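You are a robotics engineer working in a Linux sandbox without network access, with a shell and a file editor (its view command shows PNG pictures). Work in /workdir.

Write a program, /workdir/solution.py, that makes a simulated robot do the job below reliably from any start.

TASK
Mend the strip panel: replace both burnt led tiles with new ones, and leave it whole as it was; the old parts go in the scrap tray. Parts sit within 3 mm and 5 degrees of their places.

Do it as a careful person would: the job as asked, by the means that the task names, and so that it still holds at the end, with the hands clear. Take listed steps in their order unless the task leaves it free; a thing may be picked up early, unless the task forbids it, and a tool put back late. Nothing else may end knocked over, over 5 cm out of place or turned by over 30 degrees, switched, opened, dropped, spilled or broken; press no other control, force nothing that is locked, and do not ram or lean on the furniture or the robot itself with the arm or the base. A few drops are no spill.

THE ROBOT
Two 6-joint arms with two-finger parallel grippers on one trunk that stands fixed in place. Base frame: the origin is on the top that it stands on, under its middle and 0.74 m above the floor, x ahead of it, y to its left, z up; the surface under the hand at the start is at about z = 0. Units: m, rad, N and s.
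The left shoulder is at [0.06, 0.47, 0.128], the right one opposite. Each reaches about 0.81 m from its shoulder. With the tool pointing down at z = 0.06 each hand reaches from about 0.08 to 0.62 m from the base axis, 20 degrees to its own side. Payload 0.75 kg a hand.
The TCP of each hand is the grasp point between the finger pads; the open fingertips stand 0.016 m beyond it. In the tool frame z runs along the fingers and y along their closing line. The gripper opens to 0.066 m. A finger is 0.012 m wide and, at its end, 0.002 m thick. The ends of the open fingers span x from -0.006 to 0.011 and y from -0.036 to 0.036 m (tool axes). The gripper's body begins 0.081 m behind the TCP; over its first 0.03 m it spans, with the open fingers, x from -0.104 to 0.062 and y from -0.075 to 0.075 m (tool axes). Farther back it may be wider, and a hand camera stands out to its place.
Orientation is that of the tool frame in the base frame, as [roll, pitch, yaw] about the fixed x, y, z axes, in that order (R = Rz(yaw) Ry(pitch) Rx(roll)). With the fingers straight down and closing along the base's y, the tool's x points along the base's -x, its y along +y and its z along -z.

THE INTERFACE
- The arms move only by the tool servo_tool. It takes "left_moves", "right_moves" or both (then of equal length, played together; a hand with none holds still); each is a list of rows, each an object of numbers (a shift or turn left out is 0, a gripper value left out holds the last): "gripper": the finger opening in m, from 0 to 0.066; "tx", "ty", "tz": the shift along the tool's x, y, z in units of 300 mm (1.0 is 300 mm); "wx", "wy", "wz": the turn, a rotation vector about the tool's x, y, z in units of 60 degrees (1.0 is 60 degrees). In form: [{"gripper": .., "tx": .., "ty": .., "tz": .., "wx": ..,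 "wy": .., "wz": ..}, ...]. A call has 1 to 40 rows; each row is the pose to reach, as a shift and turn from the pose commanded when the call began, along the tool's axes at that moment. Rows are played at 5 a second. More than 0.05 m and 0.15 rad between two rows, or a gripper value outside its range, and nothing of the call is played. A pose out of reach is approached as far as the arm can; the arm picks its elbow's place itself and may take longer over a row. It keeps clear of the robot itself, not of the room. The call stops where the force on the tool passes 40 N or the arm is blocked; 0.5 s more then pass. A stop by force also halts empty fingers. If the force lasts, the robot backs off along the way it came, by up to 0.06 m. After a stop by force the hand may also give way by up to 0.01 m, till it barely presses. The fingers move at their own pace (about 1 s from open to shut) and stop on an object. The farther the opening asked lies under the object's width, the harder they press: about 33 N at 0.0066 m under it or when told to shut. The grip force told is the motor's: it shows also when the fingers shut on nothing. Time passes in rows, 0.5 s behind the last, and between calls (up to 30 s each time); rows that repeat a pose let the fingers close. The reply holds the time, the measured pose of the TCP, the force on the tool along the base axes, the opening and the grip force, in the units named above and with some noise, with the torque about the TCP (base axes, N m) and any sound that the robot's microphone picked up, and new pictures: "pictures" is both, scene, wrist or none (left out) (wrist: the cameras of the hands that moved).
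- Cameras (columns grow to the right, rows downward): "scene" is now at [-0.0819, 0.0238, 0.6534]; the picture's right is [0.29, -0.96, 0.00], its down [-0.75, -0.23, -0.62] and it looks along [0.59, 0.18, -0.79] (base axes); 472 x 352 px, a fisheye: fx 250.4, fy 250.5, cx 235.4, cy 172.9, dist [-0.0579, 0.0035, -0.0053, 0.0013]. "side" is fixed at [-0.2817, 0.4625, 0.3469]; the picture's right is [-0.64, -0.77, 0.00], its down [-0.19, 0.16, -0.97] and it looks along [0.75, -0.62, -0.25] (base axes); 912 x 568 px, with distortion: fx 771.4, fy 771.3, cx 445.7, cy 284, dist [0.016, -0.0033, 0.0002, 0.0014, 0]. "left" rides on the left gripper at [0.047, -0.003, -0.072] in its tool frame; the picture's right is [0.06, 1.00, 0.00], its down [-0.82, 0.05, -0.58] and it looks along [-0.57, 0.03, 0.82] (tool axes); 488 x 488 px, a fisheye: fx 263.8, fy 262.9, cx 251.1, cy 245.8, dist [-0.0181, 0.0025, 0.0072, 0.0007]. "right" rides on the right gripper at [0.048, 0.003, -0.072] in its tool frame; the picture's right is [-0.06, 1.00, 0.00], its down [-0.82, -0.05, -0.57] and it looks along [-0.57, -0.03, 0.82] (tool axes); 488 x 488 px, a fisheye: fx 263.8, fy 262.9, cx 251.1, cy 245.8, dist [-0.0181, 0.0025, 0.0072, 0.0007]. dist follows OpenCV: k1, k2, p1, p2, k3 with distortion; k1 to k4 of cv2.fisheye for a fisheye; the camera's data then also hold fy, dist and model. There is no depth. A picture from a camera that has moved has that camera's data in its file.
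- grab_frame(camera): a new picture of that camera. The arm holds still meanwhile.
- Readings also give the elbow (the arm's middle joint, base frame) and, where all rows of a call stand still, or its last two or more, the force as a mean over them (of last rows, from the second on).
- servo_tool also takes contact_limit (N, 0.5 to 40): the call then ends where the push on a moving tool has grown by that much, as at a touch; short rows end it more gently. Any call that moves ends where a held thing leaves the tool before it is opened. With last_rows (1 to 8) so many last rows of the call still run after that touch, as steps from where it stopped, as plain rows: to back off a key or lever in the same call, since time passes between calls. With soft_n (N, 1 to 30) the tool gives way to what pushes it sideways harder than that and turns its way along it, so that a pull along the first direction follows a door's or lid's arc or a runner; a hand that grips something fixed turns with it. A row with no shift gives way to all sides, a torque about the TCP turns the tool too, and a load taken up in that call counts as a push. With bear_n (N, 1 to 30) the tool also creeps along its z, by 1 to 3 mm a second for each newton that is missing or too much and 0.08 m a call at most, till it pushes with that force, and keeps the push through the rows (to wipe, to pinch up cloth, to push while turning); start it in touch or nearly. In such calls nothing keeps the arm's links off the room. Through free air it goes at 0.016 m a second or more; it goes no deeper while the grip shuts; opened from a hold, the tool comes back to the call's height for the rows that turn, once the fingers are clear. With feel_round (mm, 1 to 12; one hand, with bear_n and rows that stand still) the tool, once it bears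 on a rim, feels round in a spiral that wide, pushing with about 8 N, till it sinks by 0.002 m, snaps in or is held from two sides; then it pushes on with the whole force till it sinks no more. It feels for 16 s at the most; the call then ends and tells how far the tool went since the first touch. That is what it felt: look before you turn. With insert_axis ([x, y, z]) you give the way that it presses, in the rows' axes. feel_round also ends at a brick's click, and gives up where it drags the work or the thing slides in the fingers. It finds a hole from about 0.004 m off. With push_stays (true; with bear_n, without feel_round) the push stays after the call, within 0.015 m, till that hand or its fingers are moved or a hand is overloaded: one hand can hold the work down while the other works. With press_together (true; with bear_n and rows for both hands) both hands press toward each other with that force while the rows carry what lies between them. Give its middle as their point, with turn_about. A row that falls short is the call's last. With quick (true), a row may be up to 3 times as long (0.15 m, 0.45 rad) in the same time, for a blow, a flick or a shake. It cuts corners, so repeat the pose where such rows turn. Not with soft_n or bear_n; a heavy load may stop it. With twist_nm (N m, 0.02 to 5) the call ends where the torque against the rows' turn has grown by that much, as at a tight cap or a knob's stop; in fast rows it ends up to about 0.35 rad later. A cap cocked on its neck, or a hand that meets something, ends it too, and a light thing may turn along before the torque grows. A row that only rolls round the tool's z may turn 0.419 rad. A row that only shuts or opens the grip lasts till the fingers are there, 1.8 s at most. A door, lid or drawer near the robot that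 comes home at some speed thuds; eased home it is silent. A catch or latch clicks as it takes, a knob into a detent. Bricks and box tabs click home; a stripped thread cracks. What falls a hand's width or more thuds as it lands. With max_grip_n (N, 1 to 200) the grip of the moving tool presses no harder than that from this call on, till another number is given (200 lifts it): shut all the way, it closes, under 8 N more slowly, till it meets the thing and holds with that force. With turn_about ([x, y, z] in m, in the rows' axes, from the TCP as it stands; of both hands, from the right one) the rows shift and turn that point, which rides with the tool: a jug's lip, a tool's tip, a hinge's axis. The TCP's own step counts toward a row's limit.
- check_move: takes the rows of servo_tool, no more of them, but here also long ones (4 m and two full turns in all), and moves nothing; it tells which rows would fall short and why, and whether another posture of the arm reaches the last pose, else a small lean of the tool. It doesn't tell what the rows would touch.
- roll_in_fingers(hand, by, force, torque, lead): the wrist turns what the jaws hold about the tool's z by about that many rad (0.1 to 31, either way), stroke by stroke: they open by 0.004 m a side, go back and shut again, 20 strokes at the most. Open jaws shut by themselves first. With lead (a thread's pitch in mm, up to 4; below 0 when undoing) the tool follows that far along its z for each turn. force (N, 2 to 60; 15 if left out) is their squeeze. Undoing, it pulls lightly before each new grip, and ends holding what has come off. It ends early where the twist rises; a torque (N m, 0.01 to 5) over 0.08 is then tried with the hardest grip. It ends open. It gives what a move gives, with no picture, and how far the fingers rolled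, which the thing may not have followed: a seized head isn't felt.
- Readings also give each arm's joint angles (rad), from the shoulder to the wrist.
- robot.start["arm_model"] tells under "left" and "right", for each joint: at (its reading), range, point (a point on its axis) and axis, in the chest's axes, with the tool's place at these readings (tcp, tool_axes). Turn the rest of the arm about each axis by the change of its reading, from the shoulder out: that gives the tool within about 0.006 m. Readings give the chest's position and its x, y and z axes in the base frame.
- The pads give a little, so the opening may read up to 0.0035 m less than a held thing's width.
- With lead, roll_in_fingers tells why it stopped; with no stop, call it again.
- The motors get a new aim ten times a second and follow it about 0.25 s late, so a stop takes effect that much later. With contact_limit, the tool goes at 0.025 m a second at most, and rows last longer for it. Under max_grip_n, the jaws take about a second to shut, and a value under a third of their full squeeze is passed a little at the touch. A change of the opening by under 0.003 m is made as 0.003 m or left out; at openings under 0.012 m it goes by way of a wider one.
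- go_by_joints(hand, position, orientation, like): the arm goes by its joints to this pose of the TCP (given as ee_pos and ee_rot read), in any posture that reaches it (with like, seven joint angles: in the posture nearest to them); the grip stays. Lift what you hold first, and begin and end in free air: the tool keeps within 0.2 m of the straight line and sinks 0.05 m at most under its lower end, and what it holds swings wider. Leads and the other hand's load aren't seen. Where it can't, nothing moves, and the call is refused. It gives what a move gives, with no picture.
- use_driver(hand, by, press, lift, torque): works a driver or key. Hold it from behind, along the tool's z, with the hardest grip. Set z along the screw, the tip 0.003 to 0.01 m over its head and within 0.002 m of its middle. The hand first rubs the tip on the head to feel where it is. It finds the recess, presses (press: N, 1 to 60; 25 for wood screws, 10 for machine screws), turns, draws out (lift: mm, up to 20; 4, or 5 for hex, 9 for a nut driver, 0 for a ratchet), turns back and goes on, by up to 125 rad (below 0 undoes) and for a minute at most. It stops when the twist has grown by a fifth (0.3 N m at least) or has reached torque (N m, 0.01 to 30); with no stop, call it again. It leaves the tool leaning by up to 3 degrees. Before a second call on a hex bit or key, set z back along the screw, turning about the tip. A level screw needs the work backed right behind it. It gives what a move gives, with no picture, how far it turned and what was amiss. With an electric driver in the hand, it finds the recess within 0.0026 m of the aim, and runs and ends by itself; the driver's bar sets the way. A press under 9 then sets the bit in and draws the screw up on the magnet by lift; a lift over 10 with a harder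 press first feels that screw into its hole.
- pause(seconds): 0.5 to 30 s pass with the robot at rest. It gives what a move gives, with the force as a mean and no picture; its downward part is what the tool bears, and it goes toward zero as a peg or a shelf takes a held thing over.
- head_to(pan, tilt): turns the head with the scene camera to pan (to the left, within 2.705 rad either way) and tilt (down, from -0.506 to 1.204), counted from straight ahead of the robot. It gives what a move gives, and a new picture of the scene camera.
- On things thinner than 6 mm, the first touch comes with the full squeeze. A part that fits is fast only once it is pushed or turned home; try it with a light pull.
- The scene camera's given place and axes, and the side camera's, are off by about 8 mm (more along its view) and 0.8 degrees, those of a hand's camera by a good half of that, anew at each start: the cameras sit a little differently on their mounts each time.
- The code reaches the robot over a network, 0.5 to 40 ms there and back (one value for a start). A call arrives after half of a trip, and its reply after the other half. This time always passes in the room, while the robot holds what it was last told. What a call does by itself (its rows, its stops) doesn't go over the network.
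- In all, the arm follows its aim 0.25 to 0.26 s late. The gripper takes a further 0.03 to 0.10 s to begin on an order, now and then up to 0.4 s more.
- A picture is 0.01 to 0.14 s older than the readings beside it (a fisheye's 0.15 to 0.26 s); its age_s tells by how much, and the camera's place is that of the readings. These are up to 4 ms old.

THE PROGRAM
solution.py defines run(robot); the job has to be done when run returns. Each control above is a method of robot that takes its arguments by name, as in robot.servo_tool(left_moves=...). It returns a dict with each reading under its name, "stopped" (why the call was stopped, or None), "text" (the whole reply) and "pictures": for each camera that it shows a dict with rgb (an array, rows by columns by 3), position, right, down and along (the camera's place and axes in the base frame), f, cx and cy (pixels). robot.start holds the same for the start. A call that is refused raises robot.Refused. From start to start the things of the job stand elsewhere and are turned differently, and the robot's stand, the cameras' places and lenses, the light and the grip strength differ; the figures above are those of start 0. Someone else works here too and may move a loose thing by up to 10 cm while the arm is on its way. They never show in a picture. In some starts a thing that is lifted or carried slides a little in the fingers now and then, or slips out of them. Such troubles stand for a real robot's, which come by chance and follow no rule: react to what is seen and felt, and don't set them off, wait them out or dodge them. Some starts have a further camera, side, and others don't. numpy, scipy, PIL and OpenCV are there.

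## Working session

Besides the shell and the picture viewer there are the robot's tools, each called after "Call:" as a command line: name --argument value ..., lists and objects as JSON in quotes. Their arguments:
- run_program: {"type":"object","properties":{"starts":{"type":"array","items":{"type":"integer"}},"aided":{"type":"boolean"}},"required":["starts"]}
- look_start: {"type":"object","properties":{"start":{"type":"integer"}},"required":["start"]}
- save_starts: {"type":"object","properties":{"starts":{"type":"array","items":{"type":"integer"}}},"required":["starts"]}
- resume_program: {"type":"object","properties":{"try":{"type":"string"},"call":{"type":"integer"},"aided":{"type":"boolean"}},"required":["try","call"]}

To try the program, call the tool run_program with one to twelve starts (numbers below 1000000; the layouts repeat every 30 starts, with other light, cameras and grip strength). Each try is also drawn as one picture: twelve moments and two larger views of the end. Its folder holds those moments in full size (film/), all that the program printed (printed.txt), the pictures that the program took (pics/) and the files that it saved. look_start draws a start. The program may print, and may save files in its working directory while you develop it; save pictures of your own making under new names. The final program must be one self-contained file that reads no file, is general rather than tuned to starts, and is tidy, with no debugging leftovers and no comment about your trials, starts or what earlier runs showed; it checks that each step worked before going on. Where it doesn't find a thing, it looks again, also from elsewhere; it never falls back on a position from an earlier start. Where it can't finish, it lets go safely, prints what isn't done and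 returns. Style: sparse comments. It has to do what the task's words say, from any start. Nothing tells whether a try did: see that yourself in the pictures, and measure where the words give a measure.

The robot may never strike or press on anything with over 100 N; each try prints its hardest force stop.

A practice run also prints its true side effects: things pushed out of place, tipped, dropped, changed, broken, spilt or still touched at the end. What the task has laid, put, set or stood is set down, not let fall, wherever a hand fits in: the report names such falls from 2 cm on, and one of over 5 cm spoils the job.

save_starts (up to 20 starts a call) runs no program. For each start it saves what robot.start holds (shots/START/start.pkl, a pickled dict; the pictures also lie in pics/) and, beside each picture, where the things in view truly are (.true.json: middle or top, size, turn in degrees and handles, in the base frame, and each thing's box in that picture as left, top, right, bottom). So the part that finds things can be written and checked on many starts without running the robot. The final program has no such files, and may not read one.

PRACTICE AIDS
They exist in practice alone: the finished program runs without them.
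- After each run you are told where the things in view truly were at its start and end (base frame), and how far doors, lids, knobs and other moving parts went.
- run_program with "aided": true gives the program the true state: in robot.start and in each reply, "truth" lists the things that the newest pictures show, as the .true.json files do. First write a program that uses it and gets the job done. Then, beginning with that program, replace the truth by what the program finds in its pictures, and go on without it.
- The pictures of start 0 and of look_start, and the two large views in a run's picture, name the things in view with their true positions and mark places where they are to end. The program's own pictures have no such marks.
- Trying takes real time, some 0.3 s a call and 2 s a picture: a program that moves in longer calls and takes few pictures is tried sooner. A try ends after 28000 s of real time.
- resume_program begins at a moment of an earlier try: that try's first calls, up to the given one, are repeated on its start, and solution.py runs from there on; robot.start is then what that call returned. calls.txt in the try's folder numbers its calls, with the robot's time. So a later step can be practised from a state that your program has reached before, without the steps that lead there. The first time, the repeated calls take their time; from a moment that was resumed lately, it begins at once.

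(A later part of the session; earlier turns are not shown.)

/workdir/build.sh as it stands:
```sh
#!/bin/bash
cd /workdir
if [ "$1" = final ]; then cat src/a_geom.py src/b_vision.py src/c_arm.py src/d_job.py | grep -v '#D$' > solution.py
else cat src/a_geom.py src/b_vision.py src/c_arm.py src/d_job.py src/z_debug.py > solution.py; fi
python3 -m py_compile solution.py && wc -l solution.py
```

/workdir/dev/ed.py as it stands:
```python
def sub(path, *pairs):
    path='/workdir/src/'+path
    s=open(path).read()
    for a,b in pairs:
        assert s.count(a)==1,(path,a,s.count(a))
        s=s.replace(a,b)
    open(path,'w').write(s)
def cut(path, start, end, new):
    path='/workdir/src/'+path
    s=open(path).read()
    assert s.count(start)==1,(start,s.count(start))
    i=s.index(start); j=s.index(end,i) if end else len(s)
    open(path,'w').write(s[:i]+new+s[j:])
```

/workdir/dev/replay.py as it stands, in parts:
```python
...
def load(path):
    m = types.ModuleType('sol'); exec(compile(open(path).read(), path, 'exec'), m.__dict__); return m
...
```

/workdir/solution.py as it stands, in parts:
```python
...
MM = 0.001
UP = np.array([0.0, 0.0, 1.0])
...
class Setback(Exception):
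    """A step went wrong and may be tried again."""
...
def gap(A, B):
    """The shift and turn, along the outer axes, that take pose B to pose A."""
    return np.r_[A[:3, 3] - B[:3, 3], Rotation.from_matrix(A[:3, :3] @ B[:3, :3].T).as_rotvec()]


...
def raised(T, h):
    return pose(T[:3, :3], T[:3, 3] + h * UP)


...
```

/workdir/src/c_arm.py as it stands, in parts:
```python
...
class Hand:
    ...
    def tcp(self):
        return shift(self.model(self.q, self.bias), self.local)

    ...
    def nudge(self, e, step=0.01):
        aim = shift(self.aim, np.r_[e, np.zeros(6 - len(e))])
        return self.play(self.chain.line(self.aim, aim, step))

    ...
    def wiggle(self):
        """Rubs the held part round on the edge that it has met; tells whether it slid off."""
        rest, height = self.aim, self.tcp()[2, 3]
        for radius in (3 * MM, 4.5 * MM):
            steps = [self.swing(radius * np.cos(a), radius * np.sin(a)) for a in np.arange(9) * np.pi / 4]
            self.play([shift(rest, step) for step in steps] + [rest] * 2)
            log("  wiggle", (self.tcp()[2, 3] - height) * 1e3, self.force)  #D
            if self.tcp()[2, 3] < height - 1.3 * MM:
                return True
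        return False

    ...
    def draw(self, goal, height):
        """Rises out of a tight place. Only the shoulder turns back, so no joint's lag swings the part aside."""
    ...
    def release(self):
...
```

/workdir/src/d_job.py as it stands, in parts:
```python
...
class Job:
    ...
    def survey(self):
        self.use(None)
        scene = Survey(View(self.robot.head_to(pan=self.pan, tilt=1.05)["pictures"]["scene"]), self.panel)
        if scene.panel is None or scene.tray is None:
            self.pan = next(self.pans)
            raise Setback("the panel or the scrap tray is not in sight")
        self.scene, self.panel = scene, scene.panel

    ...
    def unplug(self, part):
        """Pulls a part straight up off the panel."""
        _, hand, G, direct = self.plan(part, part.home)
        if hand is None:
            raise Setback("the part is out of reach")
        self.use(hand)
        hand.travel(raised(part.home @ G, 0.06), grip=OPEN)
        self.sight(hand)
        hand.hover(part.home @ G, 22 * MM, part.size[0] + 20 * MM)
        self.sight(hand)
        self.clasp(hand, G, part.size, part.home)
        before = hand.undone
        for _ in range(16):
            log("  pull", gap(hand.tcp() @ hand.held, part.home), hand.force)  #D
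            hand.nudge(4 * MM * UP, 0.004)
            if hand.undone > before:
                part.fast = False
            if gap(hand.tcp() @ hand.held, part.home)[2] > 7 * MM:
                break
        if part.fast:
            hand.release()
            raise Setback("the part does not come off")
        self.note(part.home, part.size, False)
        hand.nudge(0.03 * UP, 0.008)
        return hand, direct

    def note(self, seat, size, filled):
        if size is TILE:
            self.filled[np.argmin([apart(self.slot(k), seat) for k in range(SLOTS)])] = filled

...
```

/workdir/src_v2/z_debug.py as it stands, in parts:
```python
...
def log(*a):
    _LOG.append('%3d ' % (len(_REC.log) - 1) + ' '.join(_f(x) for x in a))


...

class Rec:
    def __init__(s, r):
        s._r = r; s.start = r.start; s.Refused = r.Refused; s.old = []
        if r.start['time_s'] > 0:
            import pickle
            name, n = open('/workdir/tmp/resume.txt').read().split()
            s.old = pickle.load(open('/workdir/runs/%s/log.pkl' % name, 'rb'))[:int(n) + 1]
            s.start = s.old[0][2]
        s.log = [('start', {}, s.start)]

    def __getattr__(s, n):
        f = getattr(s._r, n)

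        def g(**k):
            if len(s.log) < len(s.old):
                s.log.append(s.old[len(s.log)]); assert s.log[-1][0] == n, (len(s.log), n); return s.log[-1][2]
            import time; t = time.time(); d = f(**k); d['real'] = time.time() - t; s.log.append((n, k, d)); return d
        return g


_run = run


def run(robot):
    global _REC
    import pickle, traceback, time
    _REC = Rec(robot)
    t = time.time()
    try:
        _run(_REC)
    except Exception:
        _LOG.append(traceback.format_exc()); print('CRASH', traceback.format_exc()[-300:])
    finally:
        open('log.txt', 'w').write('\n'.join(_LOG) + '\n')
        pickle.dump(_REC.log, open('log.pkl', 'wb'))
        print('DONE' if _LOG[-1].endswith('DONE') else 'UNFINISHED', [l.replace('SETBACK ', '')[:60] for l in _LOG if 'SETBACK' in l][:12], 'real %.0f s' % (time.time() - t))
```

```bash
cd /workdir && python3 - <<'E'
import re,glob
for f in sorted(glob.glob('runs/019_start*/log.txt')):
    cur=[]
    for l in open(f):
        m=re.match(r'\s*(\d+)\s+touch \[(\S+) (\S+) (\S+)\|(.*?)\] \[\S+ \S+ (\S+)\]',l)
        if m: cur.append('t(%s %s z%s F%s)'%(m[2],m[3],m[4],m[6]))
        m=re.match(r'\s*(\d+)\s+wiggle (\S+) \[\S+ \S+ (\S+)\]',l)
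        if m: cur.append('w%.1f'%float(m[2]))
        m=re.match(r'\s*(\d+) ENTRY (\w+) \[(\S+) (\S+) (\S+)\|',l)
        if m:
            if m[2]=='True' or len(cur)>1: print(f[14:-8],m[1],m[2][0],' '.join(cur),'->',m[3],m[4],m[5])
            cur=[]
E
```

```text
100 153 T t(1.0 0.3 z5.6 F10.5) w-0.3 w-0.2 -> 2.6 0.4 5.4
100 216 T  -> 0.2 0.0 1.1
100 419 T t(0.3 -0.2 z4.3 F6.8) w-3.2 -> -0.3 -0.1 1.1
100 550 F t(-0.0 -0.6 z14.5 F7.3) w-4.8 t(-0.2 -0.4 z1.6 F6.9) -> -0.2 -0.4 1.6
103 147 T  -> 0.5 0.1 0.6
103 385 T t(0.1 -0.0 z6.5 F9.3) w-0.2 w-0.3 -> 3.5 -0.1 6.3
103 453 T  -> 0.0 0.4 1.3
107 184 T t(0.6 -0.7 z5.4 F8.4) w-0.1 w0.1 -> 1.0 -0.3 5.5
107 246 T t(0.6 0.2 z5.6 F11.5) w-0.0 w0.0 -> 0.7 0.2 5.6
107 309 T t(0.7 -0.3 z5.9 F10.4) w-0.2 w-0.4 -> 2.4 -0.2 5.5
107 370 T t(0.4 0.0 z10.0 F8.5) w-3.4 t(2.9 -4.0 z5.9 F8.7) w-0.0 w-3.0 -> 0.8 -4.6 1.4
107 563 T t(0.6 0.3 z6.0 F11.0) w-0.3 w-0.3 -> 1.8 -0.4 5.7
107 663 T  -> 0.3 0.7 1.0
107 709 F t(0.6 -1.2 z20.4 F7.1) w-2.7 t(0.5 -0.4 z2.5 F6.9) -> 0.5 -0.4 2.5
109 160 T t(0.2 -0.0 z4.0 F6.9) w-2.1 -> 0.5 0.3 1.0
109 354 T t(-0.1 0.9 z5.9 F7.1) w0.1 w-0.1 -> 0.2 -0.3 5.9
109 427 T t(0.5 -0.8 z8.5 F7.3) w-3.8 t(0.3 -0.5 z4.2 F9.2) w-3.3 -> 0.3 -0.1 1.0
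111 155 T t(0.3 0.8 z4.1 F7.8) w-3.4 -> 0.3 0.6 0.8
111 348 T t(0.6 -0.3 z6.1 F8.8) w0.1 w0.1 -> 0.2 -0.3 6.2
111 418 T  -> 0.1 0.1 0.7
115 144 T t(-0.1 -0.2 z5.8 F8.3) w0.2 w0.2 -> 0.7 -0.1 6.0
115 213 T t(0.6 1.0 z3.8 F11.0) w-1.8 -> -0.1 0.4 0.9
115 409 T t(-0.3 -0.4 z1.4 F6.8) -> -0.3 -0.4 1.4
116 151 T t(0.5 0.6 z4.8 F8.8) w-3.5 t(0.1 0.3 z1.3 F8.8) -> 0.1 0.3 1.3
116 347 T t(0.4 0.7 z6.0 F7.7) w0.1 w0.1 -> 1.1 1.0 6.1
116 435 T t(0.0 -0.9 z8.9 F8.3) w-3.0 t(0.1 -0.5 z5.9 F7.4) w-0.0 w-0.2 -> -0.6 -0.5 5.8
116 537 T t(0.4 -0.2 z4.4 F9.1) w-0.2 w-3.3 -> 0.7 -0.0 1.1
119 147 T t(0.2 -0.1 z4.3 F7.7) w-2.9 -> -0.3 -0.1 1.4
119 331 T t(0.6 -0.1 z5.7 F7.6) w0.2 w0.1 -> 2.4 -0.4 5.8
119 435 T t(0.0 -0.7 z4.6 F10.2) w-3.5 t(-0.1 -0.3 z1.1 F7.7) -> -0.1 -0.3 1.1
90 154 T  -> 0.0 0.1 0.8
90 348 T t(0.3 0.2 z6.0 F7.9) w-0.1 w-0.0 -> 3.1 0.2 6.0
90 427 T  -> 0.1 0.0 1.0
91 308 T t(0.6 -0.6 z3.9 F10.5) w-3.5 -> -0.2 0.5 0.4
91 502 T  -> 0.3 -0.1 1.2
98 139 T  -> 0.2 -0.1 0.8
98 336 T t(0.4 -0.2 z5.9 F7.0) w-0.1 w-0.2 -> -0.6 -0.7 5.7
98 440 T t(0.5 -0.7 z8.6 F8.4) w-4.6 -> 0.4 -0.0 1.0
99 181 T t(0.4 -0.2 z6.1 F10.0) w-0.3 w-0.3 -> 1.6 0.0 5.7
99 251 T  -> 0.5 0.8 0.6
99 441 T t(0.5 -0.7 z8.6 F9.8) w-2.2 t(1.2 0.7 z6.4 F8.5) w-0.2 w-0.4 -> 1.7 -0.6 6.0
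99 510 T t(0.4 -0.9 z8.5 F8.7) w-3.5 t(-0.0 0.1 z4.2 F7.3) w-3.0 -> -0.0 0.2 1.2
```

```bash
cd /workdir && python3 - <<'E'
import re,glob
for f in sorted(glob.glob('runs/01[689]_start*/log.txt')):
    step=''
    for l in open(f):
        if 'STEP' in l: step=l.strip()[8:]
        m=re.match(r'\s*(\d+) gauge (\d+) \[(\S+) (\S+) (\S+)\|(\S+) (\S+) (\S+)\]',l)
        if m and (max(abs(float(m[i])) for i in (3,4,5))>2 or max(abs(float(m[i])) for i in (6,7,8))>2): print(f[5:-8],l.strip()[:70],step)
E
grep -h -v -E "^ *[0-9]+ +(dn|up|press|pull|sight|gauge|spy|plan|STEP|touch|wiggle|ENTRY|seize|lower|tray|spot|loose|mount|bias|panel|marks|DONE)" runs/019_start*/log.txt | cut -c5-60 | sort | uniq -c; python3 -c "
import pickle
L=pickle.load(open('runs/019_start90/log.pkl','rb')); print(L[45][0],L[44][2]['text'][:1500])"
```

```text
016_start1 146 gauge 63 [-0.1 0.6 -4.3|-2.3 0.1 0.4] 78888888 tile 0
016_start1 189 gauge 64 [-0.0 0.1 -2.9|-1.9 0.0 0.0] 88888888 tile 0
016_start1 238 gauge 64 [-0.3 0.4 -2.6|-0.9 -0.1 0.1] 88888888 tile 0
016_start1 412 gauge 64 [2.3 -0.0 0.2|-0.1 0.1 -0.1] 88888888  tile 4
016_start2 302 gauge 63 [-0.3 -0.5 -3.5|2.5 0.5 0.1] 78888888  tile 4
016_start3 713 gauge 156 [-1.0 -2.5 -1.5|-0.0 0.2 1.2] 676767777777777666666666  mask on 1
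016_start3 728 gauge 149 [-0.1 -0.3 0.0|3.5 -0.5 -0.5] 565667777777776666665656  mask on 1
016_start3 748 gauge 144 [-0.0 -0.4 0.0|3.9 -0.0 -0.5] 366665677777776666665565  mask on 1
016_start3 786 gauge 133 [0.1 -0.2 0.1|2.3 -0.0 -0.1] 033655577776777666665556  mask on 1
018_start63 337 gauge 57 [1.1 0.2 -3.7|-0.9 -0.5 -0.1] 67777887  fit a new tile 5
018_start77 182 gauge 64 [-0.0 -0.0 -2.3|-0.5 -0.3 0.0] 88888888  fit a new tile 1
018_start77 302 gauge 63 [0.0 0.1 -3.8|-0.5 0.3 -0.0] 88888887  fit a new tile 1
018_start86 124 gauge 62 [1.0 0.6 -4.3|-1.1 -0.3 0.3] 77888888  fit a new tile 1
019_start107 256 gauge 64 [0.1 -0.2 -5.0|0.1 0.5 0.1] 88888888  fit a new tile 1
019_start107 400 gauge 150 [0.0 2.3 -1.4|-0.0 0.2 -1.0] 666666666667666666666887  put back mask 1
019_start107 641 gauge 63 [-2.2 0.3 -0.2|-0.0 -0.0 -0.2] 88888887  fit a new tile 5
019_start109 189 gauge 166 [0.5 2.1 -2.0|0.2 0.2 -0.2] 777777777777777776776777  put back mask 1
019_start109 331 gauge 62 [-2.3 0.3 0.0|-0.4 -0.3 0.2] 77888888  fit a new tile 5
019_start91 252 gauge 64 [-0.7 -0.2 -5.1|-1.1 -1.1 -0.5] 88888888  fit a new tile 1
019_start98 121 gauge 64 [-0.0 -0.3 -2.1|-1.0 -0.3 0.1] 88888888 fit a new tile 1
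     49    >> heard: pop
     49    >> heard: snap
      8 SETBACK fit the part in the fingers cannot be made out
      2 SETBACK fit the part is gone
     16 SETBACK fit the plug is crosswise to its socket
      1 TAMP 3 1 [0.4 -0.0 -1.9|-0.1 0.3 0.1]
      1 TAMP 4 2 [0.4 -0.6 -0.8|0.2 0.1 -0.0]
      1 TAMP 5 2 [-0.4 -0.8 -1.5|-0.2 0.2 -0.3]
grab_frame time_s: 54.5
left_ee_pos: [0.3446, 0.4613, 0.2803]
left_ee_rot: [-3.091, -0.002, -3.136]
left_ft_force: [-1.0, 0.4, -0.4]
left_mean force: [-0.76, 0.15, -0.42]
left_ft_torque: [-0.03, 0.0, -0.02]
left_width: 0.066
left_gripper_force: 0.1
left_joint angles: [-0.005, -0.236, 0.0, 1.651, 0.051, 1.726, 0.007]
left_elbow: [0.048, 0.47, 0.4342]
right_ee_pos: [0.1959, -0.114, 0.0725]
right_ee_rot: [3.072, 0.051, -1.634]
right_ft_force: [-0.2, -0.7, 1.5]
right_mean force: [0.28, 0.21, 1.27]
right_ft_torque: [-0.04, 0.01, 0.01]
right_width: 0.0433
right_gripper_force: 33.3
right_joint angles: [1.162, 0.176, 0.0, 1.885, 0.094, 1.059, -0.393]
right_elbow: [0.1041, -0.368, 0.4132]
chest position: [-0.0, 0.0, 0.1281]
chest axes: [[1.0, 0.0, 0.0], [0.0, 1.0, 0.0], [0.0, 0.0, 1.0]]
head pan, tilt: [-0.002, 1.049]
```

```bash
cd /workdir && f=$(grep -l TAMP runs/019_start*/log.txt); echo $f; n=$(grep -m1 TAMP $f | awk '{print $1}'); awk -v n=$n '$1>=n-110 && $1<=n+75' $f | grep -v -E "  dn|plan|spy" | cut -c1-110; grep -E ">>|STEP" $f | head -14
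```

```text
runs/019_start100/log.txt
338 seize 0.036
338   pull [0.0 -0.0 0.0|-0.0 0.0 -0.0] [-0.84 -1.28 1.86]
339   pull [-0.1 -0.0 -0.0|-0.0 0.0 -0.0] [1.1 0.5 -2.0]
340   pull [-0.1 0.1 0.0|-0.1 0.1 0.0] [-0.1 1.0 -6.7]
341    >> heard: pop
341   pull [-0.2 -0.1 2.9|-0.3 0.1 0.0] [0.7 1.2 -4.2]
342   pull [-1.1 -0.6 4.8|-0.7 0.3 0.1] [0.7 1.7 -3.4]
343   pull [-2.3 -0.4 6.2|-0.9 0.4 0.2] [0.7 3.5 -4.3]
344    >> heard: pop
348 tray 0.535 [0.343 -0.333 0.026] 1.017
351 gauge 55 [-0.0 -0.1 0.2|0.4 -0.1 0.0] 88776658
358 lower [-0.6 0.1 0.4|0.2 0.2 0.0] 2 [-2.6 -1.2 10.0]
366 tray 0.715 [0.345 -0.333 0.026] 1.017
368 STEP fit a new tile 5
370 loose [0.773 0.227 0.178] [0.612 0.362 0.482] [0.609 0.452 0.54] [0.546 0.195 -0.028] [0.529 0.195 0.042] 
387 seize 0.036
391 gauge 63 [-0.3 -0.6 0.1|-0.2 -0.2 -0.2] 88788888
391 sight left [1.0 -0.2 0.2|0.1 -0.1 0.2] [54 14 0 32 0 32]
395 sight left [-0.6 0.1 0.0|-0.0 -0.0 -0.2] [0 32 64 8 0 64]
418   touch [0.3 -0.2 4.3|-0.6 -0.1 -0.0] [0.3 -1.8 6.8]
419   wiggle -3.206 [0.8 -1.8 3.9]
419 ENTRY True [-0.3 -0.1 1.1|-0.7 -0.1 -0.2] [0.8 -1.8 3.9]
420   press 6 0.907 [-0.2 -1.9 7.9]
421   press 10 0.709 [0.3 -0.5 13.8]
422    >> heard: snap
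422   press 14 0.603 [2.0 -6.1 16.1]
437   press 6 0.012 [0.2 0.7 15.2]
438   press 10 0.015 [-0.5 -2.7 16.5]
439   press 14 0.015 [0.9 1.7 22.1]
440   press 18 0.019 [2.1 0.6 24.0]
441   press 22 0.019 [1.1 0.6 27.7]
442   press 26 0.019 [4.3 6.3 34.7]
443 TAMP 4 2 [0.4 -0.6 -0.8|0.2 0.1 -0.0]
443   up [0.4 -0.6 -0.8|0.2 0.1 -0.0] [-2.2 -3.8 4.8]
444   up [0.4 -0.6 -0.8|0.1 -0.0 0.1] [-2.6 -3.7 5.5]
445   up [0.4 -0.6 -0.8|0.1 -0.0 0.1] [-1.3 -3.8 4.3]
446   up [0.4 -0.6 -0.8|0.1 -0.0 0.1] [0.5 0.8 4.9]
447   up [1.0 1.2 -0.8|0.6 -0.2 0.0] [2.3 3.4 0.3]
448   up [0.9 1.2 -0.8|0.6 -0.2 0.0] [2.5 4.8 -0.3]
449   up [0.4 0.1 -0.9|0.4 -0.1 0.1] [3.3 6.3 -0.1]
450   up [-0.3 0.0 1.9|0.6 -0.0 0.1] [2.7 6.7 -0.9]
451   up [-1.1 -0.9 2.5|0.5 0.1 -0.0] [1.5 2.8 -1.0]
452   up [-0.9 -0.8 4.1|0.5 -0.0 0.1] [0.8 1.4 -2.5]
453   up [-0.5 -0.0 7.5|0.9 -0.2 0.0] [1.3 1.7 -1.6]
465   press 6 -0.017 [2.0 -3.1 13.3]
466   press 10 -0.136 [2.6 -3.9 14.9]
467   press 14 -0.139 [1.2 -1.5 17.2]
468   press 18 -0.139 [3.7 -6.6 23.1]
469   press 22 -0.140 [3.9 -6.2 26.4]
470   press 26 -0.140 [4.2 -7.3 32.4]
471   press 30 -0.141 [4.1 -9.7 35.6]
472 TAMP 5 2 [-0.4 -0.8 -1.5|-0.2 0.2 -0.3]
472   up [-0.4 -0.8 -1.5|-0.2 0.2 -0.3] [0.0 2.7 2.7]
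473   up [-1.1 0.2 -1.8|0.4 0.5 -0.3] [1.0 1.4 4.3]
474   up [-1.0 0.2 -1.8|0.4 0.5 -0.3] [-1.4 1.3 2.1]
475   up [-1.0 0.2 -1.8|0.4 0.5 -0.3] [1.3 -3.9 3.7]
476   up [-0.8 0.1 -1.7|0.5 0.1 -0.4] [2.3 -3.7 0.0]
477   up [-0.3 0.3 -1.5|0.4 -0.2 -0.4] [3.0 -5.0 -1.9]
478   up [0.5 -0.8 1.9|-0.2 -0.5 -0.0] [3.0 -5.6 0.0]
479   up [0.5 -0.7 3.7|-0.4 -0.5 -0.1] [2.3 -5.0 -0.2]
480   up [-0.4 0.7 5.5|-0.1 -0.4 -0.1] [2.3 -3.1 -1.7]
492   press 6 0.006 [1.9 3.4 14.9]
493   press 10 0.010 [2.2 2.1 15.1]
494    >> heard: snap
494   press 14 0.010 [2.5 2.4 19.2]
495 TAMP 3 1 [0.4 -0.0 -1.9|-0.1 0.3 0.1]
495   up [0.4 -0.0 -1.9|-0.1 0.3 0.1] [0.1 -1.2 4.5]
496   up [-0.1 -0.5 -1.9|-0.2 0.3 0.1] [-1.2 -1.4 1.0]
497   up [-0.4 -0.5 -1.8|-0.4 0.4 0.1] [-0.5 -1.8 1.3]
498   up [-0.4 -0.5 -1.8|-0.3 0.4 0.1] [1.4 1.0 1.2]
499   up [-0.1 0.2 -2.0|-0.1 0.3 0.1] [2.6 3.2 0.7]
500   up [-0.2 0.3 -1.9|-0.1 0.3 0.1] [3.1 4.4 -0.9]
501   up [0.4 1.6 1.4|0.6 0.0 0.1] [3.8 5.9 -1.2]
502   up [0.3 1.3 3.5|0.6 -0.1 0.1] [3.9 5.3 -1.4]
503   up [-0.6 -0.2 6.0|0.5 0.0 0.1] [2.5 4.3 -1.5]
504 STEP put back mask 2
 20 STEP take off mask 1
 39    >> heard: pop
 62 STEP scrap tile 1
 81    >> heard: pop
107 STEP fit a new tile 1
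222    >> heard: snap
225 STEP put back mask 1
270    >> heard: snap
277 STEP take off mask 2
296    >> heard: pop
321 STEP scrap tile 5
341    >> heard: pop
344    >> heard: pop
368 STEP fit a new tile 5
```

```bash
cd /workdir && python3 - <<'E'
import sys; sys.path.insert(0,'dev')
from ed import *
cut('d_job.py', "        before = hand.undone\n        for _ in range(16):", "        return hand, direct\n\n    def note(",
'''        before, seated = hand.undone, hand.tcp()
        for _ in range(16):
            log("  pull", gap(hand.tcp(), seated), hand.force)  #D
            if not part.fast or gap(hand.tcp(), seated)[2] > 7 * MM:
                break
            hand.nudge(4 * MM * UP, 0.004)
            part.fast = hand.undone == before
        if part.fast:
            hand.release()
            raise Setback("the part does not come off")
        self.note(part.home, part.size, False)
        hand.draw(seated, 11 * MM)
''')
sub('c_arm.py', ("        rest, height = self.aim, self.tcp()[2, 3]\n", "        rest, height = raised(self.aim, max(0, self.force[2] - self.free - 5.5) / 3 * MM), self.tcp()[2, 3]\n"))
sub('z_debug.py', ("            import time; t = time.time(); d = f(**k);", "            import time; t = time.time(); d = _inject(f, n, k);"),
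("class Rec:", '''_INJ = []


def _inject(f, n, k):
    import sys
    if n == 'servo_tool' and _INJ:
        fr, names, hand, job = sys._getframe(), [], None, None
        while fr:
            names.append(fr.f_code.co_name); o = fr.f_locals.get('self')
            if hand is None and isinstance(o, Hand): hand = o
            if isinstance(o, Job): job = o
            fr = fr.f_back
        step, where, frac = _INJ[0]
        if hand.held is not None and job.todo and job.todo[0][0].startswith(step) and all(w in names for w in where.split()) and not any(w[1:] in names for w in where.split() if w[0] == '-'):
            _INJ.pop(0); key = hand.side + '_moves'; rows = k[key]; i = int(frac * (len(rows) - 1))
            more = rows[i:i + 3] + [rows[-1]] * 3
            rows = rows[:i] + [dict(r, gripper=float(hand.size[0] + 0.008)) for r in more[:2]] + [dict(more[1], gripper=0.0)] * 3
            d = f(**{key: rows[:40]}); d['stopped'] = 'it slipped'
            log('INJECT', step, where, frac, np.array(d[hand.side + '_ee_pos']))
            return d
    return f(**k)


class Rec:'''),
("    _REC = Rec(robot)\n", """    _REC = Rec(robot)
    import os, json
    tag = _tag(robot.start)
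    if os.path.exists('/workdir/tmp/inject.json'):
        _INJ.extend(json.load(open('/workdir/tmp/inject.json')).get(tag, []))
    print(tag, _INJ)
"""),
("_run = run\n", """def _tag(start):
    import os, re
    m = re.search(r'start(\\d+)', os.getcwd())
    return m[1] if m else os.getcwd()


_run = run
"""))
E
sed -i 's/all(w in names for w in where.split()) and not any/all(w in names for w in where.split() if w[0] != "-") and not any/' src/z_debug.py
./build.sh; cat > tmp/inject.json <<'E'
{"120": [["take off mask 1", "set_down travel", 0.15], ["fit a new tile 5", "line_up travel", 0.5]],
 "121": [["take off mask 1", "set_down travel", 0.6], ["scrap tile 5", "scrap travel", 0.1]],
 "122": [["scrap tile 1", "scrap travel", 0.1], ["put back mask 2", "line_up travel", 0.4]],
 "123": [["scrap tile 1", "scrap travel", 0.5], ["put back mask 2", "line_up move -travel", 0.9]],
 "124": [["fit a new tile 1", "line_up travel", 0.9], ["scrap tile 5", "scrap travel", 0.9]],
 "125": [["fit a new tile 1", "line_up move -travel", 0.9], ["take off mask 2", "draw", 0.0]],
 "126": [["fit a new tile 1", "line_up hover", 0.8], ["scrap tile 5", "scrap travel", 0.6]],
 "127": [["scrap tile 1", "unplug draw", 0.0], ["put back mask 1", "line_up move -travel", 0.5]],
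 "129": [["fit a new tile 1", "pick nudge -sink", 0.9], ["fit a new tile 5", "line_up move -travel", 0.3]],
 "131": [["put back mask 1", "line_up travel", 0.9], ["fit a new tile 5", "line_up travel", 0.7]]}
E
grep -n "_tag\|getcwd" solution.py | head; cat runs/019_start90/printed.txt; ls runs/019_start90
```

```text
1226 solution.py
1200:def _tag(start):
1202:    m = re.search(r'start(\d+)', os.getcwd())
1203:    return m[1] if m else os.getcwd()
1214:    tag = _tag(robot.start)
DONE ['359 fit the plug is crosswise to its socket'] real 1516 s
calls.txt
film
film.png
log.pkl
log.txt
pics
printed.txt
solution.py
```

Call:
save_starts --starts '[120,121,122,123,124,125,126,127,129,131]'

```text
shots/120: start.pkl, pics/000_scene.true.json, pics/000_right.true.json, pics/000_left.true.json, pics/000_side.true.json
shots/121: start.pkl, pics/000_scene.true.json, pics/000_right.true.json, pics/000_left.true.json, pics/000_side.true.json
shots/122: start.pkl, pics/000_scene.true.json, pics/000_right.true.json, pics/000_left.true.json, pics/000_side.true.json
shots/123: start.pkl, pics/000_scene.true.json, pics/000_right.true.json, pics/000_left.true.json, pics/000_side.true.json
shots/124: start.pkl, pics/000_scene.true.json, pics/000_right.true.json, pics/000_left.true.json, pics/000_side.true.json
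shots/125: start.pkl, pics/000_scene.true.json, pics/000_right.true.json, pics/000_left.true.json, pics/000_side.true.json
shots/126: start.pkl, pics/000_scene.true.json, pics/000_right.true.json, pics/000_left.true.json, pics/000_side.true.json
shots/127: start.pkl, pics/000_scene.true.json, pics/000_right.true.json, pics/000_left.true.json, pics/000_side.true.json
shots/129: start.pkl, pics/000_scene.true.json, pics/000_right.true.json, pics/000_left.true.json, pics/000_side.true.json
shots/131: start.pkl, pics/000_scene.true.json, pics/000_right.true.json, pics/000_left.true.json, pics/000_side.true.json
```

```bash
cd /workdir && python3 - <<'E'
import sys; sys.path.insert(0,'dev')
from ed import *
cut('z_debug.py', "def _tag(start):", "_run = run\n", '''def _tag(start):
    import glob, pickle
    f = [start['pictures'][c]['f'] for c in ('left', 'right', 'scene')]
    for p in glob.glob('/workdir/shots/???/start.pkl'):
        s = pickle.load(open(p, 'rb'))
        if f == [s['pictures'][c]['f'] for c in ('left', 'right', 'scene')]:
            return p.split('/')[3]
    return ''


''')
import pickle,glob
for p in sorted(glob.glob('shots/???/start.pkl')):
    s=pickle.load(open(p,'rb')); print(p,[s['pictures'][c]['f'] for c in ('left','right','scene')])
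E
./build.sh
```

```text
shots/120/start.pkl [263.8, 263.8, 250.4]
shots/121/start.pkl [263.8, 263.8, 250.4]
shots/122/start.pkl [263.8, 263.8, 250.4]
shots/123/start.pkl [263.8, 263.8, 250.4]
shots/124/start.pkl [263.8, 263.8, 250.4]
shots/125/start.pkl [263.8, 263.8, 250.4]
shots/126/start.pkl [263.8, 263.8, 250.4]
shots/127/start.pkl [263.8, 263.8, 250.4]
shots/129/start.pkl [263.8, 263.8, 250.4]
shots/131/start.pkl [263.8, 263.8, 250.4]
1230 solution.py
```

```bash
cd /workdir && python3 - <<'E'
import sys; sys.path.insert(0,'dev')
from ed import *
cut('z_debug.py', "def _tag(start):", "_run = run\n", '''def _tag(start):
    import glob, pickle
    f = lambda s: np.r_[s['left_ee_pos'], s['right_ee_pos'], s['pictures']['left']['position'], s['pictures']['scene']['position']]
    for p in glob.glob('/workdir/shots/???/start.pkl'):
        if abs(f(start) - f(pickle.load(open(p, 'rb')))).max() < 0.0004:
            return p.split('/')[3]
    return ''


''')
import pickle,glob,numpy as np
f = lambda s: np.r_[s['left_ee_pos'], s['right_ee_pos'], s['pictures']['left']['position'], s['pictures']['scene']['position']]
for p in sorted(glob.glob('shots/???/start.pkl'))[:4]+['shots/0/start.pkl']:
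    print(p,f(pickle.load(open(p,'rb'))).round(4).tolist())
print(f(pickle.load(open('runs/019_start90/log.pkl','rb'))[0][2]).round(4).tolist())
import os
p=sorted(glob.glob('runs/*_start0/log.pkl'))[-1]; print(p,f(pickle.load(open(p,'rb'))[0][2]).round(4).tolist())
E
./build.sh
```

```text
shots/120/start.pkl [0.2788, 0.0737, 0.2771, 0.3195, -0.1485, 0.229, 0.2329, 0.0695, 0.3496, -0.1012, 0.0105, 0.6324]
shots/121/start.pkl [0.3271, 0.1321, 0.2281, 0.3093, -0.1703, 0.2499, 0.2813, 0.1276, 0.3007, -0.0772, 0.0119, 0.6559]
shots/122/start.pkl [0.3409, 0.0912, 0.2275, 0.2997, -0.1876, 0.2783, 0.2942, 0.0882, 0.3, -0.0719, 0.0308, 0.6724]
shots/123/start.pkl [0.3444, 0.0771, 0.2276, 0.2833, -0.2111, 0.2822, 0.2981, 0.0728, 0.2997, -0.076, 0.0284, 0.6635]
shots/0/start.pkl [0.3354, 0.108, 0.2283, 0.3522, -0.2239, 0.2298, 0.2901, 0.1042, 0.3007, -0.0819, 0.0238, 0.6534]
[0.329, 0.1289, 0.2689, 0.2972, -0.1921, 0.3015, 0.2817, 0.1251, 0.3413, -0.0709, -0.0209, 0.6688]
runs/017_start0/log.pkl [0.3354, 0.108, 0.2283, 0.3522, -0.2239, 0.2298, 0.2901, 0.1042, 0.3007, -0.0819, 0.0238, 0.6534]
1229 solution.py
```

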